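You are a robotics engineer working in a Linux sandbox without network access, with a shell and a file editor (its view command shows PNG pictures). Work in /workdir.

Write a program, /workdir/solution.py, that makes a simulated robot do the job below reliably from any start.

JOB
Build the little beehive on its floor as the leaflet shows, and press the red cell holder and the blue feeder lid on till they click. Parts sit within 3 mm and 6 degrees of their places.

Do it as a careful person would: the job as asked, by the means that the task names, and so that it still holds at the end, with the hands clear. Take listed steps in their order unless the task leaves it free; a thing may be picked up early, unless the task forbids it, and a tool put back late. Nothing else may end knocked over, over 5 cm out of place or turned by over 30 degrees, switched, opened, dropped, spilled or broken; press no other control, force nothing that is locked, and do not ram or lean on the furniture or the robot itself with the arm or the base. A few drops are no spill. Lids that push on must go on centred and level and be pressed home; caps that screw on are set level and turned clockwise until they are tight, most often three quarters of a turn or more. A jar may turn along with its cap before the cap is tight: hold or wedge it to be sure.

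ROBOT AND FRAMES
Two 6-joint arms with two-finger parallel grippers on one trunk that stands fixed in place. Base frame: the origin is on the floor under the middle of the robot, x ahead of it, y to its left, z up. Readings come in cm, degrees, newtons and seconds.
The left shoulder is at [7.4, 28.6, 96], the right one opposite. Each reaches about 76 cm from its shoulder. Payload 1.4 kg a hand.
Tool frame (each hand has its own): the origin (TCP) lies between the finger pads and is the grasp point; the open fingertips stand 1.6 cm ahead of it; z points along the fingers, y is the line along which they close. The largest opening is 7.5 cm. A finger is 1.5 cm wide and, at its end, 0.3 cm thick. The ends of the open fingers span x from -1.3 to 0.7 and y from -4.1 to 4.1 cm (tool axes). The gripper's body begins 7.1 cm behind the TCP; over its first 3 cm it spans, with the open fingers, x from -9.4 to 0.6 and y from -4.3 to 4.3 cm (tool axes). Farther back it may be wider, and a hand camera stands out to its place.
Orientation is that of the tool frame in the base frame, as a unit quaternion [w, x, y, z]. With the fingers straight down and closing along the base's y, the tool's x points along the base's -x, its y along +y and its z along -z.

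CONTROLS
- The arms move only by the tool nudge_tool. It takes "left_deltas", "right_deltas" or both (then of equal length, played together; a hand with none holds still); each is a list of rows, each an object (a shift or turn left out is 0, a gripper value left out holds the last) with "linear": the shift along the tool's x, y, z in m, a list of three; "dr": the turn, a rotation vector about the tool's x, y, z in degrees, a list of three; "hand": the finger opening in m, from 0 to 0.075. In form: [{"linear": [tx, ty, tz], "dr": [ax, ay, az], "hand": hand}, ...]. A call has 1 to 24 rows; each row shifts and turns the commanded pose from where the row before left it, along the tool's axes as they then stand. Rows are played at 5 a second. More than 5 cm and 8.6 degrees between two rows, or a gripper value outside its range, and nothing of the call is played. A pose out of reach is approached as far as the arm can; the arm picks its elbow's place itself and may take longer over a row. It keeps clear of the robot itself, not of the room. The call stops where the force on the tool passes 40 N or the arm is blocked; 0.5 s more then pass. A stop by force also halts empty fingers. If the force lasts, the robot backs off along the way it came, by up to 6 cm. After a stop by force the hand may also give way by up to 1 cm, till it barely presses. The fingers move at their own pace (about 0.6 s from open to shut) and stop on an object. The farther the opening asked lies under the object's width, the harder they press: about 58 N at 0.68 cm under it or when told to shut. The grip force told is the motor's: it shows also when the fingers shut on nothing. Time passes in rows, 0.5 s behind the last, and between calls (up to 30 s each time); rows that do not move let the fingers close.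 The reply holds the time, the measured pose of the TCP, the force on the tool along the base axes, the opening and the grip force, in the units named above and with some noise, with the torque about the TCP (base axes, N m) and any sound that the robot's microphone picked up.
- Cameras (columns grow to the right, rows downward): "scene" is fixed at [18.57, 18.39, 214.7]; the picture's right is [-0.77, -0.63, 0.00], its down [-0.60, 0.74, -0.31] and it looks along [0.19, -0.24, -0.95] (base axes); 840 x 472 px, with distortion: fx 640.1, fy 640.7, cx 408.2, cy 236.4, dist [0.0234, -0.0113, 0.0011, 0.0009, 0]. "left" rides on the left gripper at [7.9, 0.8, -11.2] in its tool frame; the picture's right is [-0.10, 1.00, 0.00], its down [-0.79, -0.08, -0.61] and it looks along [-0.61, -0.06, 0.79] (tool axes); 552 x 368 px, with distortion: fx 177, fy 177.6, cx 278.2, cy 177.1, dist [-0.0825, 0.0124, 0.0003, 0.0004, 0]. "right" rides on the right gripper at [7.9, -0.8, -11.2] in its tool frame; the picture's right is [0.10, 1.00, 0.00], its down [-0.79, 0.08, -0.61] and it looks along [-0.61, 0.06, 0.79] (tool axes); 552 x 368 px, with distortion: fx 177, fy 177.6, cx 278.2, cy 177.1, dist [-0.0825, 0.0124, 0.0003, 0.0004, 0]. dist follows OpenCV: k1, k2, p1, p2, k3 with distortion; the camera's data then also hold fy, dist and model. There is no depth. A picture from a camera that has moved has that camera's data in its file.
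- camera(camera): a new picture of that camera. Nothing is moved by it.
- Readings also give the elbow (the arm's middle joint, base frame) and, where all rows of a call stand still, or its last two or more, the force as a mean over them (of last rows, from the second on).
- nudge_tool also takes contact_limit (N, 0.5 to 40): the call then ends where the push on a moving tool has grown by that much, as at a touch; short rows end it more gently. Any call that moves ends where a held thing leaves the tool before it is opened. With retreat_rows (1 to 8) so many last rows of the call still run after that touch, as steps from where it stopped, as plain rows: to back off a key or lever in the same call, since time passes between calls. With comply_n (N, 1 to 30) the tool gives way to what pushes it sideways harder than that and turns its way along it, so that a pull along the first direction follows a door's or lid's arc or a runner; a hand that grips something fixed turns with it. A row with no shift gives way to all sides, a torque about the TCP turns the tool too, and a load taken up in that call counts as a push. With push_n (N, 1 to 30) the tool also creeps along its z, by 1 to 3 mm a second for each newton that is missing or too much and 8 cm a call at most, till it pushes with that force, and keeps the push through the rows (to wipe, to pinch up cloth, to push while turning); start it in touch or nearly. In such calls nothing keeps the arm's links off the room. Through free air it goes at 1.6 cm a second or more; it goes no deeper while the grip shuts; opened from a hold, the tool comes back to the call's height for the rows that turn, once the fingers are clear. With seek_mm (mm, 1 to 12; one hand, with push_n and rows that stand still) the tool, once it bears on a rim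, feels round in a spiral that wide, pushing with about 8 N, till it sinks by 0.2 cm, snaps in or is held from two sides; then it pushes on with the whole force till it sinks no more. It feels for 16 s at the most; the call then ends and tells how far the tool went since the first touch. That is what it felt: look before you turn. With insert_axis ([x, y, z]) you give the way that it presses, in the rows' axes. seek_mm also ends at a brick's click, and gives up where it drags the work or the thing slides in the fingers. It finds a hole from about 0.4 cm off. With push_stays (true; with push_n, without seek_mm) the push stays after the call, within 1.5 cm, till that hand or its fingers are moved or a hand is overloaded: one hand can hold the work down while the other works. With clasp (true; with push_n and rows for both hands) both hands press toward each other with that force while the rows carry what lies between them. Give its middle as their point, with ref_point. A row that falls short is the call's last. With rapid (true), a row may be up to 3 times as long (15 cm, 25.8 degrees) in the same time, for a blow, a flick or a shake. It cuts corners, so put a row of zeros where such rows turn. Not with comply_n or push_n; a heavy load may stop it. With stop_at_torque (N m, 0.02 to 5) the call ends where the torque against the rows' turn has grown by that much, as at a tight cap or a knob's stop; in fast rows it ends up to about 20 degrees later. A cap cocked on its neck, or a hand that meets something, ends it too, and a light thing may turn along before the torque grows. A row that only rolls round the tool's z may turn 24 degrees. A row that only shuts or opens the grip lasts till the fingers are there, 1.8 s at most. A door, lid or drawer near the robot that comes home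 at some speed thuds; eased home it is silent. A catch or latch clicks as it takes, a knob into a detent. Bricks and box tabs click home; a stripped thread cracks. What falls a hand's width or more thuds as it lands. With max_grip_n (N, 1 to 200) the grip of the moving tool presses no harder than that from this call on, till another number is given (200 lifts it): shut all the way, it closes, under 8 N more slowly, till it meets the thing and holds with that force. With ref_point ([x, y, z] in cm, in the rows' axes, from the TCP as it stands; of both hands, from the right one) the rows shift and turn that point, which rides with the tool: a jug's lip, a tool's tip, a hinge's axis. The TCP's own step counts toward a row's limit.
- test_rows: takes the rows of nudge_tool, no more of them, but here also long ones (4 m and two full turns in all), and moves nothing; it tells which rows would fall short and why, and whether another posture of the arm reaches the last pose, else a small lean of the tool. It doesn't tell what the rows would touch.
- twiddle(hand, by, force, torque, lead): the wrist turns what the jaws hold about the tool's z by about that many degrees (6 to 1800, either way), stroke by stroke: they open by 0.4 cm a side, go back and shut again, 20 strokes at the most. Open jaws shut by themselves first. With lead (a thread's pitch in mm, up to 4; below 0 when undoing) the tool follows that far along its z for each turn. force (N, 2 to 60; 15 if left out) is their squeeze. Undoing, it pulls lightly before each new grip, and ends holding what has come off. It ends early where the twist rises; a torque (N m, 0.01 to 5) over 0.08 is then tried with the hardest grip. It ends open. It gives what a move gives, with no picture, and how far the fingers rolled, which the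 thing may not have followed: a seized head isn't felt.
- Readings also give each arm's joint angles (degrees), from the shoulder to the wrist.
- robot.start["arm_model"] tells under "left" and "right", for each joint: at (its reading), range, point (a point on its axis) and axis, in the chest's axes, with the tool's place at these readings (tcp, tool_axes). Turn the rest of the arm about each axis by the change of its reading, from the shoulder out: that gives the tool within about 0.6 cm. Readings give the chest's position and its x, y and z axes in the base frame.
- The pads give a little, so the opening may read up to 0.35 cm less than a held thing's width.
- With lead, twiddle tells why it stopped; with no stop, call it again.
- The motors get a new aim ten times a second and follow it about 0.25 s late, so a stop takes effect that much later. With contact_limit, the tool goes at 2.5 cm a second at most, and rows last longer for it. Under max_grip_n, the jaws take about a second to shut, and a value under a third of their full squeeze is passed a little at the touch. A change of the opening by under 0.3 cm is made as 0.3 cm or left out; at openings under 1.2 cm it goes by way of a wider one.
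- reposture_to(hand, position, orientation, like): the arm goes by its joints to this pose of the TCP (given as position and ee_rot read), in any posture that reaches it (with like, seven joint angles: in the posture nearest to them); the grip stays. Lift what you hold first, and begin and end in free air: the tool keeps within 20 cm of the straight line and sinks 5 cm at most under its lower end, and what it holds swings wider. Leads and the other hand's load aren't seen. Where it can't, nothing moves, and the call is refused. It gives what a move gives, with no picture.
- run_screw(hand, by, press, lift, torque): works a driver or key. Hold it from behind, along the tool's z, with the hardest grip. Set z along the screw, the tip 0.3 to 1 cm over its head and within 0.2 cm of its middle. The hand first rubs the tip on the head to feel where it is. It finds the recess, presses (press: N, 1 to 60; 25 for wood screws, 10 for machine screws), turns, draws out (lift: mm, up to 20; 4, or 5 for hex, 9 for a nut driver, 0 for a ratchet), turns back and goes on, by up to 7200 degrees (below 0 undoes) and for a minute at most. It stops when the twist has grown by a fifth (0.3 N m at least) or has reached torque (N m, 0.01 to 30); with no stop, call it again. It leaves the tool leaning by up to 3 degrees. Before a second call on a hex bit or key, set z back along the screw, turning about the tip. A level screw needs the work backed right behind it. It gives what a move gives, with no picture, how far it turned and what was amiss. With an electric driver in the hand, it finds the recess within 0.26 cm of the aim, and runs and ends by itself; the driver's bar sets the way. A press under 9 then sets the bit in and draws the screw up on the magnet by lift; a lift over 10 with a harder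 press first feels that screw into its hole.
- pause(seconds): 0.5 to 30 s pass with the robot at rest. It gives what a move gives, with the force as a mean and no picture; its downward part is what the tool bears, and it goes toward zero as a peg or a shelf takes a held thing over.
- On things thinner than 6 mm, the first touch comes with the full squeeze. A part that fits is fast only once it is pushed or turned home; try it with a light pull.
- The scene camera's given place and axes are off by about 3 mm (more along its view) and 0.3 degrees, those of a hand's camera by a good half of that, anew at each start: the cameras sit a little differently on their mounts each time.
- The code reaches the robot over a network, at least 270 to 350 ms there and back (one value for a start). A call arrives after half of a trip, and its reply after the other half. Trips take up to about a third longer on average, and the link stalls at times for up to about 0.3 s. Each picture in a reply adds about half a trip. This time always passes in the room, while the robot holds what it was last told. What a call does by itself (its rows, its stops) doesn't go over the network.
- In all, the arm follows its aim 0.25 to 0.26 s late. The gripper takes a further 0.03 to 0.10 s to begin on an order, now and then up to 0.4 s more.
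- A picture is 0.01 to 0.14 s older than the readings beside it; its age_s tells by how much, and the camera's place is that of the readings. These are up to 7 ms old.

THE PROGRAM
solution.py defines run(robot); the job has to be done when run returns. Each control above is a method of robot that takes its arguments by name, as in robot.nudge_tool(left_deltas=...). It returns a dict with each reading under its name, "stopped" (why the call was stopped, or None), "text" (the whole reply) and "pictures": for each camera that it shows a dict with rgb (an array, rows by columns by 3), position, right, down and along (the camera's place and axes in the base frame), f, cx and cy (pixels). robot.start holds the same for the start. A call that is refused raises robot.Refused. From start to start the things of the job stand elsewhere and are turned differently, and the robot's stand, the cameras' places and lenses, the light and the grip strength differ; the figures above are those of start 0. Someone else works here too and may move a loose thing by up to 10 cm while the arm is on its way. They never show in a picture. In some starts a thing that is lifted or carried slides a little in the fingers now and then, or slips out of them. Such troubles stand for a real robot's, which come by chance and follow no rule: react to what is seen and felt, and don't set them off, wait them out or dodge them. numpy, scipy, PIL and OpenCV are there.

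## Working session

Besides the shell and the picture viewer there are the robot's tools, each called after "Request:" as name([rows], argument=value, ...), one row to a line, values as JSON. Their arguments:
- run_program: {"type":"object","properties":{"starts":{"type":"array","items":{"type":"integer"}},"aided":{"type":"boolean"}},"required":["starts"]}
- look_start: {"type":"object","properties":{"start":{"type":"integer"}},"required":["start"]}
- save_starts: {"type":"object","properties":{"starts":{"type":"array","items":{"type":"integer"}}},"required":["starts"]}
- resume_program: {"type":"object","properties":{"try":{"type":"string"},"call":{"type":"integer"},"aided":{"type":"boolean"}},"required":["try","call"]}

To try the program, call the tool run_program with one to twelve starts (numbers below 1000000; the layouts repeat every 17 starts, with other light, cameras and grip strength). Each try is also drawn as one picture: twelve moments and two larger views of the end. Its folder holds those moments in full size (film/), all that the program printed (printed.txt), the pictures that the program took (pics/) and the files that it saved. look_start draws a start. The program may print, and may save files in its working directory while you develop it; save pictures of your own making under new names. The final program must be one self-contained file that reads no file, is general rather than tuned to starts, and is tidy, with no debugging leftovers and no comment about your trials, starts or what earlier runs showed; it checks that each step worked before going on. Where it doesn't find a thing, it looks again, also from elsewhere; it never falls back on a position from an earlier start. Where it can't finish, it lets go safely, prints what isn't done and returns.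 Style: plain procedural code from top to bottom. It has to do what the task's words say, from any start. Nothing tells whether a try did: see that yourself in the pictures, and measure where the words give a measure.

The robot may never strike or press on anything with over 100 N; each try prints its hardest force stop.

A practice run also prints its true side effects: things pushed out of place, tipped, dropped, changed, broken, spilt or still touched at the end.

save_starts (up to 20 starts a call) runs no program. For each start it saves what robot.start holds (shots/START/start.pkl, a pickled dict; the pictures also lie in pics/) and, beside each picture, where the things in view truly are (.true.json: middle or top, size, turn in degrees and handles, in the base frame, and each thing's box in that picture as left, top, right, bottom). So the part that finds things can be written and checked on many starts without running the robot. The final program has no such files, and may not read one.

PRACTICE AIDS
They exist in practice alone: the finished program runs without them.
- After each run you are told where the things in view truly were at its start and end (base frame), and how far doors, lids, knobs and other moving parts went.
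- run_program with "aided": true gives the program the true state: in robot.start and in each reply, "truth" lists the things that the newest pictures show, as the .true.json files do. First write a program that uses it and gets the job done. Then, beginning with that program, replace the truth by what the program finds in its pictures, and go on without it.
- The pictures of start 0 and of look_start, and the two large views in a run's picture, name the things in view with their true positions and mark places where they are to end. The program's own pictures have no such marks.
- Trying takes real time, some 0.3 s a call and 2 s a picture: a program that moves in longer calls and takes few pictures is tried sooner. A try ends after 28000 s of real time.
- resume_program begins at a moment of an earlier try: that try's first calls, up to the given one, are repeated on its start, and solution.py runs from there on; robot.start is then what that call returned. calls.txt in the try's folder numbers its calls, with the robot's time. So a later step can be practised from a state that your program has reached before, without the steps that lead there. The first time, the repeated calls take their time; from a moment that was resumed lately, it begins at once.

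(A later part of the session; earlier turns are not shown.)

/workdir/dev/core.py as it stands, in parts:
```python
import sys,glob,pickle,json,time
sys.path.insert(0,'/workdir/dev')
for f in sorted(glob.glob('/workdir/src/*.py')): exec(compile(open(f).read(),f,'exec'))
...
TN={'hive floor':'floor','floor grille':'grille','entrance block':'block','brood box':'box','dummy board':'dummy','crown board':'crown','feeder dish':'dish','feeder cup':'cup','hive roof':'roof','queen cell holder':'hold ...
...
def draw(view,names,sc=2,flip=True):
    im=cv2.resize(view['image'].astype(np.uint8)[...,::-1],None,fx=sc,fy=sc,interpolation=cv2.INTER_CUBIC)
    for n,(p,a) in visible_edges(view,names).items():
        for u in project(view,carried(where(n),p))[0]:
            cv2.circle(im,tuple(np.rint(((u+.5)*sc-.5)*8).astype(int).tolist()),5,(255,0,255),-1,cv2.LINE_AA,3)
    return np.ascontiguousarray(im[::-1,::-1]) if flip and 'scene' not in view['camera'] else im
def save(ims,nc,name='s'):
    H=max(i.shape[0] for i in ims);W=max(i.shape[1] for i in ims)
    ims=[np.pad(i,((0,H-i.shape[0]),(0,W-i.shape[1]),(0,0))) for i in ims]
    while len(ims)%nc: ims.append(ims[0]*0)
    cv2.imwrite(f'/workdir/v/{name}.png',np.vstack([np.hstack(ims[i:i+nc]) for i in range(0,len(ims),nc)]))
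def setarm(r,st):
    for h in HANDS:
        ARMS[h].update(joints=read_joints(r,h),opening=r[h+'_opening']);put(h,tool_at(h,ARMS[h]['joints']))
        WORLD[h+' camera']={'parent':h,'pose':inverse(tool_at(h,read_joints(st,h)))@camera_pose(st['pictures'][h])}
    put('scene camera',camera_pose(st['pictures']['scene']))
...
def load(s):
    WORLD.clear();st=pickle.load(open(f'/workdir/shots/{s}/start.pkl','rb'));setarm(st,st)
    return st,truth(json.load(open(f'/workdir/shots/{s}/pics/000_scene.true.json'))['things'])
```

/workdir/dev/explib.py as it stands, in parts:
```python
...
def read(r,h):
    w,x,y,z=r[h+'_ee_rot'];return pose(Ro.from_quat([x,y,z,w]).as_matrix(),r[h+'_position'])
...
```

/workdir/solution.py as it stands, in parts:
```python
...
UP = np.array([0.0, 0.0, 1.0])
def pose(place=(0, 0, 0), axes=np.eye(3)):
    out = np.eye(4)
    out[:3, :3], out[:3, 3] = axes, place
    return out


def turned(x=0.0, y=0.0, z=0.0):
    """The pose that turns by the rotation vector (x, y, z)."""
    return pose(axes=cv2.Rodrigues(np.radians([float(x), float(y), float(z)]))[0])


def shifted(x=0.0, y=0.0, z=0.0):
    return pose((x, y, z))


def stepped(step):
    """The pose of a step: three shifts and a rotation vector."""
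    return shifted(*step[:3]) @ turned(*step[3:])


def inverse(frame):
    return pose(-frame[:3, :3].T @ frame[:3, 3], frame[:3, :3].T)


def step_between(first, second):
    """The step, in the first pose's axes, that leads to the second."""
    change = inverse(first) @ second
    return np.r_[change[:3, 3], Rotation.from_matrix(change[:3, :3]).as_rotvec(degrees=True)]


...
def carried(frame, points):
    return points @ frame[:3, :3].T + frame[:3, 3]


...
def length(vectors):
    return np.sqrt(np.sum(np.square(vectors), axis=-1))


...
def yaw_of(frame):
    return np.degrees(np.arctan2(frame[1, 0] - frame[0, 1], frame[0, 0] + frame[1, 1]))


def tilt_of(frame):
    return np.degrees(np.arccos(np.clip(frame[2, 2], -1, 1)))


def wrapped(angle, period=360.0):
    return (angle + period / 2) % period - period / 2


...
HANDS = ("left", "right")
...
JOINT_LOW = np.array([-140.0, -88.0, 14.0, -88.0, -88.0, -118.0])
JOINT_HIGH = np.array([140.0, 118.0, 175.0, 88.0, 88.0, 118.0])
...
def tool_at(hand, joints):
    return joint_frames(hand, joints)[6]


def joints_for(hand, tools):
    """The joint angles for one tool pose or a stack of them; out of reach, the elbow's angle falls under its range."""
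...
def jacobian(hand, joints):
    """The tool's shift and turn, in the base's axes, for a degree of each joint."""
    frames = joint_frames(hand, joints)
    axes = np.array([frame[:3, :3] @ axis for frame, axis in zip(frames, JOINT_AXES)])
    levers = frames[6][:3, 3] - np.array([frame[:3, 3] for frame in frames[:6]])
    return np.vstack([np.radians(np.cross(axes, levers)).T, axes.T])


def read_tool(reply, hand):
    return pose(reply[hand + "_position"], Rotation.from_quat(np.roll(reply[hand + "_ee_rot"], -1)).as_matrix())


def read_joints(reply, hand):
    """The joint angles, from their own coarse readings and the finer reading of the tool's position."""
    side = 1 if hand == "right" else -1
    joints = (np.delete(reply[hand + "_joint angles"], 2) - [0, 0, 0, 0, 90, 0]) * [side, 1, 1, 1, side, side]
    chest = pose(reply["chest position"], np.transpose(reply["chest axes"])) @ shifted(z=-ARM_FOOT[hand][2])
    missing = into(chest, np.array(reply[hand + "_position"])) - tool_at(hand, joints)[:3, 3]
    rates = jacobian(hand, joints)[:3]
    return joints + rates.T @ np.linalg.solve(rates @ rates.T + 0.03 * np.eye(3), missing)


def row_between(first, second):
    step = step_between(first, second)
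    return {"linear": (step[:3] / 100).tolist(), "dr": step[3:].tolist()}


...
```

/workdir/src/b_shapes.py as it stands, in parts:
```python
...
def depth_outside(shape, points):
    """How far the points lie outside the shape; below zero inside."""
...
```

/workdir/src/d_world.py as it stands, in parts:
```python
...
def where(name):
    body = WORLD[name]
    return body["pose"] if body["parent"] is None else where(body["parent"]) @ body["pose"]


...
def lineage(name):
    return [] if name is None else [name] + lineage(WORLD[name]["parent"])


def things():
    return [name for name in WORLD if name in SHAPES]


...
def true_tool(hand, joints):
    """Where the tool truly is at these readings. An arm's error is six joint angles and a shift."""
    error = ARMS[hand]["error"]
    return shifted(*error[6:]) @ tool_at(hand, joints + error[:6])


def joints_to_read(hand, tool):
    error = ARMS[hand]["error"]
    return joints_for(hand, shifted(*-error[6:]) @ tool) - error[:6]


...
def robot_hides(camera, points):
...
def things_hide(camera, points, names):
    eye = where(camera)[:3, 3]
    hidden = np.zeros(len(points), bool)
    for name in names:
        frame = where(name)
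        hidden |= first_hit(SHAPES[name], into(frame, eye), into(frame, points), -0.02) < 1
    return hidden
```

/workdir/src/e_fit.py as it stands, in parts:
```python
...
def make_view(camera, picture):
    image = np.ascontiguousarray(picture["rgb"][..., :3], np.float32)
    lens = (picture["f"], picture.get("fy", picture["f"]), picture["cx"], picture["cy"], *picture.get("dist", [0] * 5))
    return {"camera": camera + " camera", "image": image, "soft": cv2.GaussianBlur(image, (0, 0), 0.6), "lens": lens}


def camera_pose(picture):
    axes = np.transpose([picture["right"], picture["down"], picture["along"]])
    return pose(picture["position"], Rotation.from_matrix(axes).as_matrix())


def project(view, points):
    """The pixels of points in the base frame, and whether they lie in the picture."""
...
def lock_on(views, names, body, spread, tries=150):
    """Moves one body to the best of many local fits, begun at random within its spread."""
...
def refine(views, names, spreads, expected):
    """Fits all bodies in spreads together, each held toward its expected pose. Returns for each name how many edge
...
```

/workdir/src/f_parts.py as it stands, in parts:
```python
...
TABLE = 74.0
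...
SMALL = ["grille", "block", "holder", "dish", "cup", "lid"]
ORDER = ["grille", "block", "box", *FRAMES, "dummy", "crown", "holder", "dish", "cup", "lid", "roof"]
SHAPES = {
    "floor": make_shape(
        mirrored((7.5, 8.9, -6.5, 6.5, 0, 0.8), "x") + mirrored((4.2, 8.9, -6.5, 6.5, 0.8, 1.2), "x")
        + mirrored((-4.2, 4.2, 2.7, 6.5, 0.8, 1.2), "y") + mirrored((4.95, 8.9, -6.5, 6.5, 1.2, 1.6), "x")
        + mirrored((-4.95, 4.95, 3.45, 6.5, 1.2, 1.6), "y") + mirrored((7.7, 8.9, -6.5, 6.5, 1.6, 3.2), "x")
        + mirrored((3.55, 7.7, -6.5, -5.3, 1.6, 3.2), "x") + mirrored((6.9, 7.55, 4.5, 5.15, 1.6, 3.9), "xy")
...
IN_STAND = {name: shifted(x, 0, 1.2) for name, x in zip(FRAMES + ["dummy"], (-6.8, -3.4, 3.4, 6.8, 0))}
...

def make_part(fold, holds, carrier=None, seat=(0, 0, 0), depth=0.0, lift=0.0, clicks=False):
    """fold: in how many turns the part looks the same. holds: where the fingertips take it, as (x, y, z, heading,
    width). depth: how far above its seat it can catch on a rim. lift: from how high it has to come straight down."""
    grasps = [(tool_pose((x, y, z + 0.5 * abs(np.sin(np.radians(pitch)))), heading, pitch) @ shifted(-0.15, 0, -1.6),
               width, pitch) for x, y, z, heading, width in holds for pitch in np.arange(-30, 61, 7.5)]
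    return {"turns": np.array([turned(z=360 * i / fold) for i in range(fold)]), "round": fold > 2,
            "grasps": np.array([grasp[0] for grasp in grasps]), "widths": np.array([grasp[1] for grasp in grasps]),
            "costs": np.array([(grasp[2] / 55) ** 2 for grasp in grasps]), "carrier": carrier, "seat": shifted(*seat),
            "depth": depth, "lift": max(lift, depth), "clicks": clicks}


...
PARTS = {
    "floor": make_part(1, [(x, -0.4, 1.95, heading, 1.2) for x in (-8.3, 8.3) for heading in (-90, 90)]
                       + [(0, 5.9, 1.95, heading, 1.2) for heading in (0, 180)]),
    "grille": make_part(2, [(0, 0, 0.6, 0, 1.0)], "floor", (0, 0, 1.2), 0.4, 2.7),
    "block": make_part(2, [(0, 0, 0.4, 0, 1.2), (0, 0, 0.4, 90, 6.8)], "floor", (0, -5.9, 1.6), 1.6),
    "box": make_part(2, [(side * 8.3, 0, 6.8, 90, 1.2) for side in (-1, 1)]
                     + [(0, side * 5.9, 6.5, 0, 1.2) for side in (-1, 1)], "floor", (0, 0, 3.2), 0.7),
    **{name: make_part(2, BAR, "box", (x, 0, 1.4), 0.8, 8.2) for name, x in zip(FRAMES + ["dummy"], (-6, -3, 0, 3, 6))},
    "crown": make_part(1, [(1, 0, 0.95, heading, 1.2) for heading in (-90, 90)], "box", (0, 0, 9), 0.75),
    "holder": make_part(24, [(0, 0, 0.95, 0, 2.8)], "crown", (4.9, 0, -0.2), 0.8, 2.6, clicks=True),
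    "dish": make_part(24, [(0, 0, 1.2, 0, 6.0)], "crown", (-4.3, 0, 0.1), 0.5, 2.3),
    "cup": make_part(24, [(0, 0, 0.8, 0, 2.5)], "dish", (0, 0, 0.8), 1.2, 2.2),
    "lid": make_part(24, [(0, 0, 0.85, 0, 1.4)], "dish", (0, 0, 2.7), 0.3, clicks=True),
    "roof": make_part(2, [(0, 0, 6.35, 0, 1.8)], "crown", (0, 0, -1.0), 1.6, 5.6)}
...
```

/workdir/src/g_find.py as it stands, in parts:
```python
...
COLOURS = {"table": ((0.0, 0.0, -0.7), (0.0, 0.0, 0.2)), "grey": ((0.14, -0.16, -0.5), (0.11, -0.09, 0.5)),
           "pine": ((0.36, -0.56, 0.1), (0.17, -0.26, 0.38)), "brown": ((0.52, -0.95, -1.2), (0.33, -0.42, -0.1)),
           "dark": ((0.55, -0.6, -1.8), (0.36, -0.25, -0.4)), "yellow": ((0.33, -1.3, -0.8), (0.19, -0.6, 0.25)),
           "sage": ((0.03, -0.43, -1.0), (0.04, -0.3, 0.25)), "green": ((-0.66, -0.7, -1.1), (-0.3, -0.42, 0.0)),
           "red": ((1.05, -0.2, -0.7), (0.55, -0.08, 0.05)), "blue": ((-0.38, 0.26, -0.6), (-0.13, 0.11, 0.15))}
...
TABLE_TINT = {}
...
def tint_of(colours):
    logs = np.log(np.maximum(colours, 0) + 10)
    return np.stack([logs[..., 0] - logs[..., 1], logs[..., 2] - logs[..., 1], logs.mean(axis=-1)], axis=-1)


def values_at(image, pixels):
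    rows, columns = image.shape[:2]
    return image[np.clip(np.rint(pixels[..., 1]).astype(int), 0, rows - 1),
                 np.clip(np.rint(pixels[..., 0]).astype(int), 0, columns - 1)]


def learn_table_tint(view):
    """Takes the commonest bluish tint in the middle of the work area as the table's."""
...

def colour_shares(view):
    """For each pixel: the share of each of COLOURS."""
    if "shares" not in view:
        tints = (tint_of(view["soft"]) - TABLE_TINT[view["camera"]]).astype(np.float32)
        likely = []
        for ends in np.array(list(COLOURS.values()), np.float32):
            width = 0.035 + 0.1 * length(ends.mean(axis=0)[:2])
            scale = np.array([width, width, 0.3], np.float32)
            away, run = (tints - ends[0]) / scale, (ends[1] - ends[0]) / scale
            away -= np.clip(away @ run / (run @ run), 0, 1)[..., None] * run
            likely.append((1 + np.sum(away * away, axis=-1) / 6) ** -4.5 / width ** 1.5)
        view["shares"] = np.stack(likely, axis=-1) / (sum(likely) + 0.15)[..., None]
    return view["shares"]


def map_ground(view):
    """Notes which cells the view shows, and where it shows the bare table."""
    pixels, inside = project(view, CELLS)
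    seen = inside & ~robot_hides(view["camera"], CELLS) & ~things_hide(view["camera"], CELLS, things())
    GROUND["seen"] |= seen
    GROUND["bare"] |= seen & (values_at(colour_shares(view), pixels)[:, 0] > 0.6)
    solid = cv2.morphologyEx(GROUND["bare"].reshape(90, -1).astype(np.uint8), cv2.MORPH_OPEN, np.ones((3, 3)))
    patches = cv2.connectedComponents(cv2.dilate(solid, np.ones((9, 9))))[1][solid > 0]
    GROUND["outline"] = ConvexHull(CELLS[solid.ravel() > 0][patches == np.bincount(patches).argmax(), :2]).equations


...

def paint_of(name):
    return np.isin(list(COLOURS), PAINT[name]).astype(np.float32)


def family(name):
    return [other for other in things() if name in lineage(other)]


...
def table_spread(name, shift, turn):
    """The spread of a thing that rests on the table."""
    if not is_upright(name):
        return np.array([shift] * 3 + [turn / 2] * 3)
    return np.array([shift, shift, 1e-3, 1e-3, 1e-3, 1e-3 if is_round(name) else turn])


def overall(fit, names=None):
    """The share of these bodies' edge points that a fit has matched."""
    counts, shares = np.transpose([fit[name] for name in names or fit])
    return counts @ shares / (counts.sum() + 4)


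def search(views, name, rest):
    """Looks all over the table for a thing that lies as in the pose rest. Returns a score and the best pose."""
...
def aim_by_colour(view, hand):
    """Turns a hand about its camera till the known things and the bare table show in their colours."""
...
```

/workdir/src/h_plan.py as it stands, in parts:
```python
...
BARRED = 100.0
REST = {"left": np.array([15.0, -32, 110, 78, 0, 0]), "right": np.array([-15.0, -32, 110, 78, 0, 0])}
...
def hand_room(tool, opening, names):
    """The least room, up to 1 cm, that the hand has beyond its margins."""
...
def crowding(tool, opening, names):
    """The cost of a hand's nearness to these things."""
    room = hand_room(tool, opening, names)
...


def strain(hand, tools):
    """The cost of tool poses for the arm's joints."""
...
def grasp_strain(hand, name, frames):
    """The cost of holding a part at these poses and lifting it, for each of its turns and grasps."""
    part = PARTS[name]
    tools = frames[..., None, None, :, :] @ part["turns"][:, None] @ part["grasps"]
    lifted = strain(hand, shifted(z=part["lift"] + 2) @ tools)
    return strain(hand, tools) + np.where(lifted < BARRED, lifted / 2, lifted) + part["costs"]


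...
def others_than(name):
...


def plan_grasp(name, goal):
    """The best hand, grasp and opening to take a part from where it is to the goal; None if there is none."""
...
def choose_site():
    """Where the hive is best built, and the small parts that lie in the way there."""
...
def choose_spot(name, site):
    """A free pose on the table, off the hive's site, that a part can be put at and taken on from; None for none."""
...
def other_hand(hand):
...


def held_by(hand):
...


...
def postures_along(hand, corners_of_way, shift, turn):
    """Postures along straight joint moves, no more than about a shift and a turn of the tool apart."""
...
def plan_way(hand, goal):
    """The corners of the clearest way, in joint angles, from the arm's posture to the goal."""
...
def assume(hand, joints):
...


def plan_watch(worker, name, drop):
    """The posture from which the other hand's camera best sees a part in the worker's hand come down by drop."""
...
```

```bash
cd /workdir; export OMP_NUM_THREADS=1 OPENBLAS_NUM_THREADS=1; df -h /workdir | tail -1
cat > src/i_move.py <<'E'


# ------------------------------------------------------------------------------------------------------------- moving
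# A joint's command leads its reading by a steady sag, and by the slack of friction in the way that it last moved.

SAG = np.array([0.0, -0.3, 0.2, -0.2, 0.0, 0.0])
SLACK = np.array([0.3, 1.3, 0.9, 0.6, 0.5, 0.65])
STIFFNESS = np.array([80.0, 80.0, 80.0, 40.0, 10.0, 10.0])      # N m per radian
JOINT_SETS = np.array(list(itertools.product((0, 1), repeat=6)))
TCP = np.zeros(3)


def take_readings(reply):
    for hand in HANDS:
        ARMS[hand]["opening"] = reply[hand + "_opening"]
        assume(hand, read_joints(reply, hand))


def play(robot, hand, commands, opening=None, **options):
    """Plays joint commands as rows. After a stop, the arm is told to stay where it has got to."""
    arm = ARMS[hand]
    tools = [tool_at(hand, joints) for joints in [arm["command"], *commands]]
    rows = [row_between(*pair) for pair in zip(tools, tools[1:])]
    if opening is not None:
        rows[0]["hand"] = opening / 100
    for first in range(0, len(rows), 24):
        reply = robot.nudge_tool(**{hand + "_deltas": rows[first:first + 24]}, **options)
        take_readings(reply)
        if reply["stopped"]:
            arm["command"], arm["way"] = arm["joints"], np.zeros(6)
            take_readings(robot.reposture_to(hand=hand, position=reply[hand + "_position"],
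                                             orientation=reply[hand + "_ee_rot"], like=reply[hand + "_joint angles"]))
            return reply
    arm["command"] = commands[-1]
    return reply


def set_grip(robot, hand, opening, force=200):
    play(robot, hand, [ARMS[hand]["command"]] * 3, min(opening, 7.5), max_grip_n=force)


def travel(robot, hand, goal, opening=None):
    """Takes the arm briskly to a posture, clear of everything. Returns whether it got there unhindered."""
    arm, goal = ARMS[hand], np.clip(goal, JOINT_LOW + (2, 2, 10, 2, 2, 2), JOINT_HIGH - 2)
    if np.abs(goal - arm["joints"]).max() < 4 and opening is None:
        return True
    way = plan_way(hand, goal)
    last = next((corner for corner in way[::-1] if np.abs(goal - corner).max() > 1), way[0])
    way = [arm["command"]] + way[1:-1] + [goal + arm["sag"] + arm["slack"] * np.clip((goal - last) / 3, -0.6, 0.6)]
    fine = postures_along(hand, way, 0.75, 1.45) + [way[-1]]
    steps = sorted({0, 2, *range(6, len(fine), 5), *(len(fine) - back for back in (1, 2, 3, 5))} & set(range(len(fine))))
    arm["way"] = np.zeros(6)
    return not play(robot, hand, [fine[step] for step in steps] + [way[-1]], opening)["stopped"]


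def creep(robot, hand, change, free=True):
    """Moves the joints slowly by change, taking up their slack first. In free air it learns the sag and the slack."""
    arm = ARMS[hand]
    before, way = arm["joints"], np.sign(change)
    turning = (way != 0) & (way != arm["way"])
    taut = np.where(turning, before + arm["sag"] + 0.92 * way * arm["slack"], arm["command"])
    arm["crossing"] = np.where(turning, arm["way"] != 0, arm["crossing"])
    arm["way"] = np.where(turning, way, arm["way"])
    end = np.clip(taut + change, JOINT_LOW + (0, 0, 6, 0, 0, 0), JOINT_HIGH)
    reply = play(robot, hand, postures_along(hand, [arm["command"], taut], 2.5, 5)
                 + postures_along(hand, [taut, end], 0.45, 1.5) + [end])
    if free and not reply["stopped"]:
        surprise = (end - arm["joints"] - arm["sag"] - way * arm["slack"]) * np.abs(way)
        arm["slack"] = np.clip(arm["slack"] + way * surprise * arm["crossing"] / 2, SLACK / 4, SLACK * 3)
        arm["sag"] = np.clip(arm["sag"] + surprise * (1 - arm["crossing"] / 2), -4, 4)
    arm["crossing"] &= (arm["joints"] - before) * arm["way"] < 0.1


def steer(robot, hand, goal, point=TCP, free=True, twist=0.25):
    """One slow step toward a tool pose, judged at a point in the tool's axes. A joint that would have to turn back for
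    a small gain is left alone."""
    arm, tool = ARMS[hand], where(hand)
    rates = jacobian(hand, arm["joints"])
    rates[:3] += np.cross(np.radians(rates[3:].T), tool[:3, :3] @ point).T
    rates /= np.array([0.03, 0.03, 0.12, 0.6, 0.6, twist])[:, None]
    miss = rates @ (joints_to_read(hand, goal) - arm["joints"])
    used = rates.T * JOINT_SETS[:, :, None]
    changes = np.linalg.solve(used @ used.transpose(0, 2, 1) + 0.01 * np.eye(6), (used @ miss)[..., None])[..., 0]
    doubts = np.where(np.sign(changes) == arm["way"], 0.03, 0.15) * JOINT_SETS * length(rates.T)
    best = np.argmin(length(np.hstack([changes @ rates.T - miss, doubts])))
    creep(robot, hand, changes[best] * JOINT_SETS[best], free)


def glide(robot, hand, goal, point=TCP, within=0.15, twist=0.25):
    """Moves the hand slowly, and straight up or down, to a tool pose."""
    rise = goal[2, 3] - where(hand)[2, 3]
    for _ in range(int(abs(rise) / 2.5) + 3):
        rise = goal[2, 3] - where(hand)[2, 3]
        steer(robot, hand, shifted(z=np.clip(rise, -2.8, 2.8) - rise) @ goal, point, twist=twist)
        if length((carried(goal, point) - carried(where(hand), point)) * (1, 1, 0.4)) < within:
            return


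def lift(robot, hand, height):
    """Raises the hand straight up: gently at first, and only as far as the arm reaches."""
    start = where(hand)
    heights = [rise for rise in np.linspace(0.8, height, int(height / 2.5) + 2)
               if strain(hand, shifted(z=rise) @ start) < BARRED] or [0.8]
    for rise in heights:
        steer(robot, hand, shifted(z=rise) @ start, free=rise > 1)


def bear_down(robot, hand, force):
    """Sets the arm to press straight down with about this force, in newtons, from where it stands."""
    arm = ARMS[hand]
    lead = -np.degrees(np.degrees(jacobian(hand, arm["joints"])[2]) / 100 * force / STIFFNESS)
    end = arm["joints"] + arm["sag"] + lead
    arm["way"] = np.zeros(6)
    return play(robot, hand, postures_along(hand, [arm["command"], end], 0.8, 2) + [end])


def wake_arms(robot):
    """Takes the first readings, and sets the cameras where they are said to be."""
    pictures = robot.start["pictures"]
    take_readings(robot.start)
    put("scene camera", camera_pose(pictures["scene"]))
    for hand in HANDS:
        joints = ARMS[hand]["joints"]
        ARMS[hand].update(command=joints, sag=SAG, slack=SLACK, way=np.zeros(6), crossing=np.zeros(6, bool), seen_at=None)
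        put(hand + " camera", where(hand) @ inverse(read_tool(robot.start, hand)) @ camera_pose(pictures[hand]), hand)


def feel_friction(robot, hand):
    """Rocks the joints a little, to learn their slack."""
    for way in (1, -1, 1):
        creep(robot, hand, way * np.array([2.0, -2.5, 2.5, -2.5, 3.0, 3.0]))
E
cat > src/j_look.py <<'E'


# ------------------------------------------------------------------------------------------------------------ looking

ERROR_SPREAD = np.array([0.5, 0.7, 0.7, 1.5, 1.5, 1.5, 0.3, 0.3, 0.3])
HAND_SPREAD = np.array([0.5, 0.5, 0.5, 1.2, 1.2, 1.2])
SURVEY = [(15, -32, 110, 78, 0, 0), (-22, -10, 92, 80, 0, 0), (-25, 22, 55, 84, 0, 0), (10, 10, 70, 82, 0, 0)]
SURE = {"leaflet": 0.08, "roof": 0.42, "crown": 0.3, "floor": 0.22, "stand": 0.3, "box": 0.35,
        "grille": 0.45, "dish": 0.42, "lid": 0.45, "block": 0.4, "holder": 0.45, "cup": 0.45}


def take_views(robot, cameras):
    return [make_view(camera, robot.camera(camera=camera)["pictures"][camera]) for camera in cameras]


def learn_error(hand):
    """Makes the arm's error explain where the hand has been seen to be."""
    arm, seen = ARMS[hand], where(hand)
    for _ in range(2):
        tool = true_tool(hand, arm["joints"])
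        miss = (step_between(tool, seen).reshape(2, 3) @ tool[:3, :3].T).ravel()
        rates = np.c_[jacobian(hand, arm["joints"] + arm["error"][:6]), np.eye(6)[:, :3]] * ERROR_SPREAD
        arm["error"] = arm["error"] + ERROR_SPREAD * np.linalg.lstsq(rates, miss, rcond=None)[0]
    arm["seen_at"] = arm["joints"]


def fit_views(views, spreads):
    """Fits the hands, the things on the table and, within these spreads, the things that are in doubt."""
    hands = sorted((hand for hand in HANDS if any(hand in view["camera"] for view in views)), key=held_by)
    doubts = {}
    for hand in hands:
        arm = ARMS[hand]
        moved = 99 if arm["seen_at"] is None else np.abs(arm["joints"] - arm["seen_at"]).max()
        doubts[hand] = HAND_SPREAD * min(0.2 + moved / 30, 1)
        for name in set(spreads) & set(held_by(hand)):
            lock_on([view for view in views if hand in view["camera"]], family(name), name, spreads[name])
        for share in (1, 0.3) if moved > 15 else (1,):
            lock_on(views, things(), hand, doubts[hand] * share)
    for name in spreads:
        if lineage(name)[-1] not in HANDS:
            lock_on(views, family(name), name, spreads[name])
    free = {name: table_spread(name, 0.15, 0.7) for name in things() if WORLD[name]["parent"] is None}
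    free.update({view["camera"]: np.full(6, 0.2) for view in views if "scene" in view["camera"]}, **doubts, **spreads)
    fit = refine(views, things(), free, {name: WORLD[name]["pose"] for name in free})
    for hand in hands:
        learn_error(hand)
    return fit


def colour_seen(views, name):
    """How many of the points inside a thing the views should show, and in what share of them its colour shows."""
    points, matches = carried(where(name), SOLIDS[name]), []
    for view in views:
        pixels, inside = project(view, points)
        hiding = [other for other in things() if other != name]
        inside &= ~robot_hides(view["camera"], points) & ~things_hide(view["camera"], points, hiding)
        matches += list(shares_of(view, values_at(view["soft"], pixels[inside])) @ paint_of(name))
    return len(matches), np.sum(matches) / max(1, len(matches))


def is_there(views, fit, name):
    """Whether the views show a thing where it is believed to be, or at least don't speak against it."""
    count, colour = colour_seen(views, name)
    return not (count > 12 and colour < 0.2 or fit[name][0] > 25 and fit[name][1] < 0.4)


def forget(name):
    for member in family(name):
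        del WORLD[member]


def find(views, name):
    """Searches the views for a thing that stands on the table, and puts it where it fits best. Returns the score."""
    if name not in WORLD:
        put(name, shifted(z=TABLE) @ (turned(x=60) @ shifted(y=15.3) if name == "leaflet" else np.eye(4)))
        for member, place in IN_STAND.items() if name == "stand" else ():
            put(member, where(name) @ place, name)
    score, frame = search(views, name, where(name))
    put(name, frame)
    return score


def find_bearings(views):
    """From the first views: the table, the large things, and how the cameras sit on the hands and the hands point."""
    for view in views:
        learn_table_tint(view)
    map_ground(views[0])
    for name in SURE:
        if name not in SMALL and find(views[:1], name) < SURE[name]:
            forget(name)
    for hand, view in zip(HANDS, views[1:]):
        camera = view["camera"]
        refine([view], [hand], {camera: np.array([0.15, 0.15, 0.2, 0.17, 0.17, 0.17])}, {camera: WORLD[camera]["pose"]})
        aim_by_colour(view, hand)


def survey(robot, names):
    """Looks for these things from one posture after another. Returns those that it hasn't found."""
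    guesses = {}
    for posture in SURVEY:
        hands = [hand for hand in HANDS if not held_by(hand)]
        for hand in hands:
            travel(robot, hand, np.array(posture, float) * [1 if hand == "left" else -1, 1, 1, 1, 1, 1], 7.5)
        views = take_views(robot, ["scene"] + hands)
        if not TABLE_TINT:
            find_bearings(views)
        fit_views(views, {})
        for view in views:
            map_ground(view)
        for name in [name for name in names if name not in WORLD]:
            score = find(views, name)
            if score < SURE[name]:
                guesses[name] = max(guesses.get(name, (0, None)), (score, where(name)), key=lambda pair: pair[0])
                forget(name)
        if posture != SURVEY[0] and all(name in WORLD for name in names):
            break
    return [name for name in names if name not in WORLD]
E
cat > src/k_job.py <<'E'


# ---------------------------------------------------------------------------------------------------- picking, placing

HOVER = 4.5


def slip_spread(name, scale):
    """The spread of a held part, in its own axes: it can shift and turn between the pads, and little across them."""
    across = np.abs(WORLD[name]["pose"][1, :3])
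    spread = np.r_[0.25 - 0.19 * across, 0.8 + 1.7 * across] * scale
    spread[5] *= 1e-3 if PARTS[name]["round"] else 1
    return spread


def seat_spread(name, scale):
    return np.array([0.15, 0.15, 0.15, 1.5, 1.5, 1e-3 if PARTS[name]["round"] else 1.5]) * scale


def park(robot, hand):
    travel(robot, hand, REST[hand])


def pick(robot, name, plan):
    """Takes a part up. Returns whether it is in the hand."""
    hand, grasp, part = plan["hand"], plan["grasp"], PARTS[name]
    park(robot, other_hand(hand))
    travel(robot, hand, joints_to_read(hand, shifted(z=HOVER) @ where(name) @ grasp), plan["opening"])
    spread = table_spread(name, 0.5, 4) if WORLD[name]["parent"] is None else seat_spread(name, 1)
    for height, scale in ((2.6, 1), (0, 0.3)):
        views = take_views(robot, [hand])
        if not is_there(views, fit_views(views, {name: spread * scale}), name):
            return False
        glide(robot, hand, shifted(z=height) @ where(name) @ grasp, within=0.2, twist=0.6)
    off = step_between(where(name) @ grasp, where(hand)) * (1, 0, 1, 0, 1, 0)
    set_grip(robot, hand, 0, part["grip"])
    if abs(ARMS[hand]["opening"] - plan["width"] + 0.1) > 0.5:
        set_grip(robot, hand, plan["opening"])
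        lift(robot, hand, HOVER)
        return False
    put(name, where(hand) @ inverse(grasp @ stepped(off)), hand)
    lift(robot, hand, part["lift"] + 2.5)
    views = take_views(robot, [hand])
    fit_views(views, {name: slip_spread(name, 1)})
    return True


def nearest_turn(name, goal):
    """The goal, turned so that the part, which looks the same then, has the least turning left to do."""
    turn = yaw_of(inverse(goal) @ where(name))
    return goal @ turned(z=turn - wrapped(turn, 1e-3 if PARTS[name]["round"] else 360 / len(PARTS[name]["turns"])))


def tool_for(name, frame):
    """The pose of the tool that brings the part it holds to this pose."""
    return frame @ inverse(WORLD[name]["pose"])


def miss_of(name, goal):
    """How far a part is from its goal: sideways at the worst of its ends, in height, and in tilt."""
    step = step_between(nearest_turn(name, goal), where(name))
    return length(step[:2]) + np.radians(abs(step[5])) * SHAPES[name]["high"][:2].max(), step[2], length(step[3:5])


def watch(robot, name, carrier, scale=0.4):
    """Looks with both hands' cameras at a held part and at what it is to go on."""
    spreads = {name: slip_spread(name, scale)}
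    if carrier not in (None, "floor"):
        spreads[carrier] = seat_spread(carrier, 0.3) * (1, 1, 0.1, 0.1, 0.1, 0.5)
    views = take_views(robot, HANDS)
    return views, fit_views(views, spreads)


def sink(robot, hand, goal, point, twist):
    """Lowers the hand along the upright line through the goal till it bears on something or is well under the goal."""
    owed = 0.0
    while owed < 0.7 and where(hand)[2, 3] > goal[2, 3] - 0.5:
        height = where(hand)[2, 3]
        steer(robot, hand, shifted(z=height - 0.45 - goal[2, 3]) @ goal, point, free=False, twist=twist)
        went = height - where(hand)[2, 3]
        owed = owed + 0.45 - went if went < 0.2 else 0.0


def seat_part(robot, name):
    """Lines a held part up over its seat and lowers it in. Returns whether it has gone down."""
    part, hand = PARTS[name], WORLD[name]["parent"]
    carrier, twist = part["carrier"], 3.0 if part["round"] else 0.25

    def aim(height, offset=(0, 0)):
        return tool_for(name, shifted(*offset, height) @ nearest_turn(name, where(carrier) @ part["seat"]))

    watch(robot, name, carrier, 1)
    if part["lift"] > part["depth"] + 1.5:
        glide(robot, hand, aim(part["lift"] + 0.8), WORLD[name]["pose"][:3, 3], twist=twist)
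        watch(robot, name, carrier)
    for attempt in range(6):
        offset = RANDOM.normal(size=2) * 0.04 * attempt
        point = carried(WORLD[name]["pose"], part["key"])
        glide(robot, hand, aim(part["depth"] + 1.3, offset), point, twist=twist)
        for height in (0.9, 0.6, 0.45, 0.45, 0.45, 0.45):
            watch(robot, name, carrier)
            miss = miss_of(name, shifted(*offset) @ where(carrier) @ part["seat"])
            if height < 0.7 and miss[0] < 0.1:
                break
            glide(robot, hand, aim(part["depth"] + height, offset), point, within=0.08, twist=twist)
        sink(robot, hand, aim(0, offset), point, twist)
        watch(robot, name, carrier)
        if miss_of(name, where(carrier) @ part["seat"])[1] < part["home"]:
            return True
    return False


def press_home(robot, name):
    """Presses a held part down, harder and harder, till it clicks."""
    for force in (10, 17, 24, 30, 34):
        if "click" in bear_down(robot, WORLD[name]["parent"], force)["text"]:
            return True
    return False


def let_go(robot, name, carrier):
    """Opens the hand as far as there is room, and lifts it off the part."""
    hand = WORLD[name]["parent"]
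    bear_down(robot, hand, 0)
    put(name, where(name), carrier)
    width = ARMS[hand]["opening"]
    gap = next((gap for gap in (2.2, 1.4, 1.0) if hand_room(where(hand), width + gap, others_than(name)) > 0.15), 0.8)
    set_grip(robot, hand, width + gap)
    lift(robot, hand, HOVER)


def carry_over(robot, name, goal):
    """Carries a held part to above the goal, turned as suits the arm best."""
    part, hand = PARTS[name], WORLD[name]["parent"]
    tools, height = tool_for(name, goal @ part["turns"]), max(part["lift"], 2) + 2
    costs = strain(hand, tools) + strain(hand, shifted(z=height) @ tools) / 2
    costs += [crowding(tool, ARMS[hand]["opening"] + 0.6, others_than(name)) for tool in tools]
    travel(robot, hand, joints_to_read(hand, shifted(z=height) @ tools[costs.argmin()]))
    return height


def set_down(robot, name, spot):
    """Takes a part to a pose on the table. Returns whether it did."""
    plan = plan_grasp(name, spot)
    if not plan or not pick(robot, name, plan):
        return False
    hand = plan["hand"]
    carry_over(robot, name, spot)
    fit_views(take_views(robot, [hand]), {name: slip_spread(name, 1)})
    goal = tool_for(name, nearest_turn(name, spot))
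    glide(robot, hand, shifted(z=0.8) @ goal, within=0.4)
    sink(robot, hand, shifted(z=-0.5) @ goal, TCP, 1.0)
    let_go(robot, name, None)
    put(name, shifted(*where(name)[:2, 3], TABLE) @ turned(z=yaw_of(where(name))))
    fit_views(take_views(robot, [hand]), {name: table_spread(name, 0.3, 2)})
    return True


def build_in(robot, name):
    """Takes a part to its seat in the hive. Returns whether it sits there."""
    part = PARTS[name]
    carrier = part["carrier"]
    plan = plan_grasp(name, where(carrier) @ part["seat"])
    if not plan:
        spot = choose_spot(name, where("floor"))
        if spot is not None:
            set_down(robot, name, spot)
        return False
    if not pick(robot, name, plan):
        return False
    hand = plan["hand"]
    height = carry_over(robot, name, where(carrier) @ part["seat"])
    travel(robot, other_hand(hand), plan_watch(hand, name, height), 7.5)
    done = seat_part(robot, name) and (not part["clicks"] or press_home(robot, name))
    let_go(robot, name, carrier)
    fit_views(take_views(robot, HANDS), {name: seat_spread(name, 1)})
    aside, above, tilt = miss_of(name, where(carrier) @ part["seat"])
    if done and aside < 0.4 and above < 0.25 and tilt < 4:
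        seat = nearest_turn(name, where(carrier) @ part["seat"])
        put(name, seat @ stepped(step_between(seat, where(name)) * (1, 1, 0, 0, 0, 1)), carrier)
        return True
    return False


def run(robot):
    wake_arms(robot)
    survey(robot, list(SURE))
    for hand in HANDS:
        feel_friction(robot, hand)
    site, in_way = choose_site()
    for name in in_way:
        set_down(robot, name, choose_spot(name, site))
    if not np.allclose(site, where("floor"), atol=0.3):
        set_down(robot, "floor", site)
    for name in ORDER:
        if not any(build_in(robot, name) for _ in range(2)):
            print("not done:", name)
    for hand in HANDS:
        park(robot, hand)
E
python - <<'E'
s=open('src/g_find.py').read()
old=s[s.index('def colour_shares'):s.index('def map_ground')]
new='''def shares_of(view, colours):
    """For colours in a view: the share of each of COLOURS."""
    tints = (tint_of(colours) - TABLE_TINT[view["camera"]]).astype(np.float32)
    likely = []
    for ends in np.array(list(COLOURS.values()), np.float32):
        width = 0.035 + 0.1 * length(ends.mean(axis=0)[:2])
        scale = np.array([width, width, 0.3], np.float32)
        away, run = (tints - ends[0]) / scale, (ends[1] - ends[0]) / scale
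        away -= np.clip(away @ run / (run @ run), 0, 1)[..., None] * run
        likely.append((1 + np.sum(away * away, axis=-1) / 6) ** -4.5 / width ** 1.5)
    return np.stack(likely, axis=-1) / (sum(likely) + 0.15)[..., None]


def colour_shares(view):
    if "shares" not in view:
        view["shares"] = shares_of(view, view["soft"])
    return view["shares"]


'''
s=s.replace(old,new)
s=s.replace('''def paint_of(name):''','''def points_inside(shape):
    points = RANDOM.uniform(shape["low"], shape["high"], (3000, 3))
    return points[depth_outside(shape, points) < -0.05][:120]


SOLIDS = {name: points_inside(shape) for name, shape in SHAPES.items()}


def paint_of(name):''')
open('src/g_find.py','w').write(s)
s=open('src/f_parts.py').read()
s=s.replace('''depth=0.0, lift=0.0, clicks=False):''','''depth=0.0, lift=0.0, clicks=False, grip=200, key=0.0, home=0.2):''')
s=s.replace('''"clicks": clicks}''','''"clicks": clicks, "grip": grip, "key": key * UP, "home": home}''')
s=s.replace('''(x, 0, 1.4), 0.8, 8.2)''','''(x, 0, 1.4), 0.8, 8.2, key=6.8)''')
s=s.replace('''0.8, 2.6, clicks=True)''','''0.8, 2.6, clicks=True, home=0.55)''').replace('''0.3, clicks=True)''','''0.3, clicks=True, home=0.5)''')
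open('src/f_parts.py','w').write(s)
s=open('src/h_plan.py').read()
s=s.replace('''shifted(z=part["lift"] + 2) @ tools)''','''shifted(z=max(part["lift"], 2.5) + 2) @ tools)''')
open('src/h_plan.py','w').write(s)
E
cat > dev/hook.py <<'E'


# ---- development hooks
import pickle, time, copy, traceback
np.set_printoptions(precision=2, suppress=True, linewidth=200)
LOG = []; DEV = {'truth': {}, 'call': 0, 'pics': [], 't': 0, 'cpu': time.process_time()}
_TN={'hive floor':'floor','floor grille':'grille','entrance block':'block','brood box':'box','dummy board':'dummy','crown board':'crown','feeder dish':'dish','feeder cup':'cup','hive roof':'roof','queen cell holder':'holder','feeder lid':'lid','frame stand':'stand'}
_txt = open('trace.txt', 'w')
def say(*a):
    print(f"[{DEV['call']} {DEV['t']:.0f}s]", *a, file=_txt, flush=True)
class Spy:
    def __init__(s, r): s.r = r; s.start = r.start; s.Refused = r.Refused
    def __getattr__(s, k):
        def f(**kw):
            DEV['call'] += 1
            r = getattr(s.r, k)(**kw)
            if r.get('truth'): DEV['truth'] = r['truth']
            if k == 'camera':
                c = kw['camera']; DEV['pics'].append((DEV['call'], c, {a: b for a, b in r['pictures'][c].items() if a != 'rgb'}))
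            else:
                DEV['t'] = r.get('t', DEV['t']); DEV['reply'] = r
                LOG.append(('call', DEV['call'], k, {a: b for a, b in r.items() if a not in ('text', 'pictures')}, {h: ARMS[h]['command'] for h in HANDS}))
                if r['stopped']: say('STOPPED', k, r['stopped'])
                for a in r:
                    if 'sound' in a or 'hear' in a: say('SOUND', a, r[a])
            return r
        return f
def _state(): return copy.deepcopy((WORLD, ARMS))
def _wrap(name, after):
    f = globals()[name]
    def g(*a, **k):
        r = f(*a, **k); after(r, *a, **k); return r
    globals()[name] = g
_fit_views = fit_views
def fit_views(views, spreads, *a, **k):
    s0 = _state(); t = time.process_time(); fit = _fit_views(views, spreads, *a, **k); t = time.process_time() - t
    LOG.append(('look', DEV['call'], DEV['pics'][-len(views):], s0, _state(), spreads, fit, DEV['truth']))
    out = f'look {t:.1f}s all {overall(fit):.2f}'
    for h in HANDS:
        d = step_between(s0[0][h]['pose'], where(h))
        if np.abs(d).max() > 1e-6: out += f' {h[0]}:{length(d[:3]):.2f},{length(d[3:]):.1f}'
    for n in spreads:
        d = step_between(s0[0][n]['pose'], WORLD[n]['pose']); c = colour_seen(views, n)
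        out += f' | {n} n{fit[n][0]} s{fit[n][1]:.2f} c{c[0]},{c[1]:.2f} d{length(d[:3]):.2f},{length(d[3:]):.1f}'
        if n in PARTS and PARTS[n]['carrier'] in WORLD and n == list(spreads)[0]:
            e = step_between(nearest_turn(n, where(PARTS[n]['carrier']) @ PARTS[n]['seat']), where(n))
            if length(e[:2]) < 3: out += f' MISS {e}'
    say(out); return fit
_creep = creep
def creep(robot, hand, change, *a, **k):
    b = copy.deepcopy(ARMS[hand]); r = _creep(robot, hand, change, *a, **k); c = ARMS[hand]
    LOG.append(('creep', DEV['call'], hand, change, b, copy.deepcopy(c)))
    J = jacobian(hand, b['joints'])[:3]
    say('   creep', hand[0], 'ask', J @ change, 'got', J @ (c['joints'] - b['joints']), 'dq', change, 'err', c['joints'] - b['joints'] - change, 'F', DEV['reply'][hand + '_contact_force']); return r
_wrap('find', lambda r, v, n: say('find', n, len(v), f'{r:.2f}', where(n)[:3, 3], f'{yaw_of(where(n)):.0f}'))
_wrap('plan_grasp', lambda r, n, g, *a, **k: say('plan', n, r and (r['hand'], f"{r['cost']:.1f} pitch {180 - tilt_of(r['grasp']):.0f} open {r['opening']}")))
_wrap('choose_site', lambda r: say('site', r[0][:3, 3], yaw_of(r[0]), r[1]))
_wrap('travel', lambda r, ro, h, g, *a, **k: say('travel', h, r, np.round(g), 'err', ARMS[h]['joints'] - g))
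_wrap('set_grip', lambda r, ro, h, o, *a, **k: say('grip', h, o, ARMS[h]['opening'], DEV['reply'][h + '_grasp_force']))
_wrap('bear_down', lambda r, ro, h, f: say('bear', f, r[h + '_contact_force'], where(h)[:3, 3]))
_wrap('feel_friction', lambda r, ro, h: say('friction', ARMS[h]['sag'], ARMS[h]['slack']))
def _done(tag):
    def f(r, ro, n, *a, **k):
        say(f'=== {tag} {n} {r}'); pickle.dump(LOG, open('log.pkl', 'wb'))
    return f
for _n in ('pick', 'seat_part', 'press_home', 'set_down', 'build_in'): _wrap(_n, _done(_n))
_run = run
def run(robot):
    try: _run(Spy(robot))
    except Exception: say(traceback.format_exc()); print(traceback.format_exc()[-600:])
    pickle.dump(LOG, open('log.pkl', 'wb')); print('cpu', round(time.process_time() - DEV['cpu']))
E
cat > mk.sh <<'E'
#!/bin/bash
cd /workdir; if [ "$1" = final ]; then cat src/*.py > solution.py; else cat src/*.py dev/hook.py $1 > solution.py; fi; python -c "import ast;ast.parse(open('solution.py').read())"; wc -l solution.py
E
chmod +x mk.sh; ./mk.sh; head -8 runs/007_start3/calls.txt | cut -c1-200; ls runs/008_start1/pics; cat runs/008_start1/calls.txt | cut -c1-100
```

```text
/dev/vda        252G  1.9G   80G   3% /
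1602 solution.py
1 2.7 s nudge_tool
2 5.0 s nudge_tool
3 6.0 s nudge_tool
4 7.0 s nudge_tool
5 8.0 s nudge_tool
6 9.1 s nudge_tool
7 10.1 s nudge_tool
8 11.1 s nudge_tool
000_left.json
000_left.png
000_right.json
000_right.png
000_scene.json
000_scene.png
002_left.json
002_left.png
003_right.json
003_right.png
005_scene.json
005_scene.png
007_left.json
007_left.png
009_right.json
009_right.png
010_scene.json
010_scene.png
012_left.json
012_left.png
013_right.json
013_right.png
1 4.3 s nudge_tool
2 4.8 s camera
3 5.2 s camera
4 5.7 s camera
5 10.4 s nudge_tool
6 10.8 s camera
7 11.3 s camera
8 11.8 s camera
9 16.4 s nudge_tool
10 16.7 s camera
11 17.2 s camera
```

```bash
cd /workdir; export OMP_NUM_THREADS=1 OPENBLAS_NUM_THREADS=1
cat > dev/mock.py <<'E'
import sys,os,pickle,json
sys.path.insert(0,'/workdir/dev');os.chdir('/tmp')
import core
exec(compile(open('/workdir/solution.py').read(),'solution.py','exec'))
s=int(sys.argv[1]);st,log=pickle.load(open(f'/workdir/runs/008_start{s}/log.pkl','rb'));P=log[1][1]
class R:
    Refused=KeyError
    def __init__(q): q.start=st;q.T={h:read_tool(st,h) for h in HANDS};q.o={h:7.5 for h in HANDS};q.t=0
    def rep(q):
        r={'stopped':None,'text':'click','t':q.t,'chest position':[0,0,96],'chest axes':np.eye(3)}
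        for h in HANDS:
            T=q.T[h];j=joints_for(h,T);side=1 if h=='right' else -1
            r.update({h+'_position':T[:3,3],h+'_ee_rot':np.roll(Rotation.from_matrix(T[:3,:3]).as_quat(),1),h+'_opening':q.o[h],h+'_contact_force':0,h+'_grasp_force':0,h+'_joint angles':np.insert(j*[side,1,1,1,side,side]+[0,0,0,0,90,0],2,0)})
        return r
    def nudge_tool(q,**k):
        for h in HANDS:
            rows=k.get(h+'_deltas',[]);assert len(rows)<=24
            for row in rows:
                assert length(np.array(row['linear']))<=.05 and length(np.array(row['dr']))<=8.6,row
                q.T[h]=q.T[h]@stepped(np.r_[np.array(row['linear'])*100,row['dr']]);q.t+=.2
                if 'hand' in row: q.o[h]=row['hand']*100 or W[0]
        q.t+=.85;return q.rep()
    def camera(q,camera): q.t+=.5;return {'pictures':{camera:P[camera]}}
W=[0];_pick=pick
def pick(r,n,p): W[0]=p['width'];return _pick(r,n,p)
_sv=survey
def survey(r,n):
    global fit_views
    SURVEY[:]=[(15,-25,110,75,0,0)];m=_sv(r,n);print(m);f=fit_views
    def fit_views(v,sp):
        a=_state();fit=f(v,sp);WORLD.update(a[0]);[ARMS[h].update(a[1][h]) for h in HANDS];return fit
    globals()['is_there']=lambda *a:True
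    return m
ORDER[:]=['grille','box','frame 1','crown','holder']
_run(Spy(R()));print(DEV['call'],DEV['t'])
E
time python dev/mock.py 5 2>&1 | tail; grep -v creep /tmp/trace.txt | head -70 | cut -c1-200
```

```text
['floor', 'stand', 'box', 'dish', 'holder', 'cup']
Traceback (most recent call last):
  File "/workdir/dev/mock.py", line 35, in <module>
    _run(Spy(R()));print(DEV['call'],DEV['t'])
    ~~~~^^^^^^^^^^
  File "solution.py", line 1522, in run
  File "solution.py", line 1563, in g
  File "solution.py", line 967, in choose_site
  File "solution.py", line 277, in where
KeyError: 'floor'
[1 4s] travel left True [ 15. -25. 110.  75.   0.   0.] err [ 0.11 -1.06  0.72 -0.52 -0.05  0.32]
[2 7s] travel right True [-15. -25. 110.  75.   0.   0.] err [-0.22 -1.13  0.78 -0.1   0.07 -0.44]
[5 7s] find leaflet 1 0.32 [51.32 21.62 87.81] -27
[5 7s] find roof 1 0.28 [50.29 20.26 74.  ] 9
[5 7s] find crown 1 0.43 [30.6  19.47 74.  ] -85
[5 7s] find floor 1 0.09 [89.46 46.74 74.  ] -89
[5 7s] find stand 1 0.09 [44.69 48.6  74.  ] 143
[5 7s] find box 1 0.00 [ 0.  0. 74.] 0
[5 7s] look 0.1s all 0.72 l:0.42,1.0 r:0.11,0.7
[5 7s] find roof 3 0.44 [53.24 18.33 74.  ] 99
[5 7s] find floor 3 0.13 [95.34 35.9  74.  ] -53
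[5 7s] find stand 3 0.10 [44.56 50.41 74.  ] 36
[5 7s] find box 3 0.21 [ 50.28 -27.89  74.  ] 9
[5 7s] find grille 3 0.67 [27.13 -0.34 74.  ] 88
[5 7s] find dish 3 0.19 [72.69  8.3  74.  ] 15
[5 7s] find lid 3 0.83 [37.31 36.44 74.  ] -13
[5 7s] find block 3 0.43 [34.01 -0.82 74.  ] 91
[5 7s] find holder 3 0.24 [ 34.32 -13.57  74.  ] -28
[5 7s] find cup 3 0.20 [61.14 -5.11 74.  ] 50
[8 14s] friction [ 0.04  0.15 -0.1   0.04 -0.01 -0.01] [0.07 0.33 0.23 0.15 0.12 0.16]
[11 19s] friction [ 0.    0.21 -0.15  0.08 -0.07 -0.04] [0.07 0.33 0.23 0.15 0.12 0.16]
real	0m10.931s
user	0m10.074s
sys	0m0.542s
```

```bash
cd /workdir; export OMP_NUM_THREADS=1 OPENBLAS_NUM_THREADS=1
cat > dev/t.py <<'E'
from core import *
for s in (1,2,4,5,8,9,10,11,12,13,14,15):
    W=pickle.load(open(f'dev/w{s}.pkl','rb'))
    if 'leaflet' in W:
        P=W['leaflet']['pose'];print(s,P[:3,3],round(tilt_of(P),1),P[:3,0],P[:3,2],carried(P,np.array([0,-14.85,0])))
import glob
seen=set()
for f in glob.glob('shots/*/pics/*.true.json')+glob.glob('start0/pics/*.true.json'):
    for t in json.load(open(f))['things']:
        if t['name'] not in TN and t['name']!='comb frame' and (t['name'],f.split('/')[1]) not in seen: seen.add((t['name'],f.split('/')[1]));print(f.split('/')[1],t['name'],t['centre'],t['size'],t['yaw'],t['tilt'],t['foot_top_z'])
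E
python dev/t.py | sort -k2,3 | cut -c1-130 | head -70
```

```text
11 [88.68 -9.83 87.98] 58.1 [-0.1 -1.   0. ] [-0.85  0.08  0.53] [80.88 -9.08 75.36]
4 bowl hood [34.0, 51.5, 77.4] [7.2, 7.2, 6.8] -90.0 0 [74.0, 80.8]
8 bowl hood [44.0, 56.5, 77.4] [7.2, 7.2, 6.8] -90.0 0 [74.0, 80.8]
14 float [29.0, 47.0, 75.1] [5.0, 5.0, 2.3] -90.0 0 [74.0, 76.3]
12 float [39.0, 47.0, 75.1] [5.0, 5.0, 2.3] -90.0 0 [74.0, 76.3]
```

```bash
cd /workdir; export OMP_NUM_THREADS=1 OPENBLAS_NUM_THREADS=1
cat > dev/t.py <<'E'
from core import *
ims=[]
for s in (1,4,8,9,11,13):
    _,T=load(s);st,log=pickle.load(open(f'runs/008_start{s}/log.pkl','rb'));r,P=log[1];setarm(r,st)
    V=[make_view(c,P[c]) for c in P]
    for v in V: learn_table_tint(v)
    GROUND['bare'][:]=0;map_ground(V[2]);WORLD.update(pickle.load(open(f'dev/w{s}.pkl','rb')));WORLD.pop('leaflet',0)
    sc=find(V,'leaflet');Q=where('leaflet');print(s,round(sc,2),Q[:3,3],round(tilt_of(Q),1),Q[:3,0],carried(Q,np.array([0,-14.85,0])),T['floor'][:2,3])
    ims.append(draw(V[2],['leaflet'],1)[:,100:700]);ims.append(draw(V[0],['leaflet'],1))
save(ims[:8],4)
E
python dev/t.py
```

```text
1 0.15 [68.93 -5.68 87.13] 61.5 [ 0.89 -0.46  0.01] [ 65.85 -12.06  74.08] [61.89 -8.93]
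4 0.14 [ 61.45 -21.38  86.48] 62.3 [ 0.31  0.95 -0.03] [ 67.92 -23.82  73.33] [ 61.09 -13.07]
8 0.17 [72.41 -5.88 87.32] 61.0 [-0.96 -0.27 -0.03] [70.83  1.16 74.34] [68.52 -6.29]
9 0.08 [ 60.25 -26.13  87.19] 59.6 [-0.65  0.76  0.03] [ 65.69 -20.93  74.39] [49.78 -5.64]
11 0.19 [74.37 -0.46 87.44] 60.8 [-0.92 -0.38 -0.02] [71.81  6.31 74.48] [ 64.3 -16.2]
13 0.29 [ 73.66 -15.23  87.73] 59.6 [-0.02 -1.   -0.  ] [ 66.14 -15.05  74.93] [ 45.11 -11.76]
```

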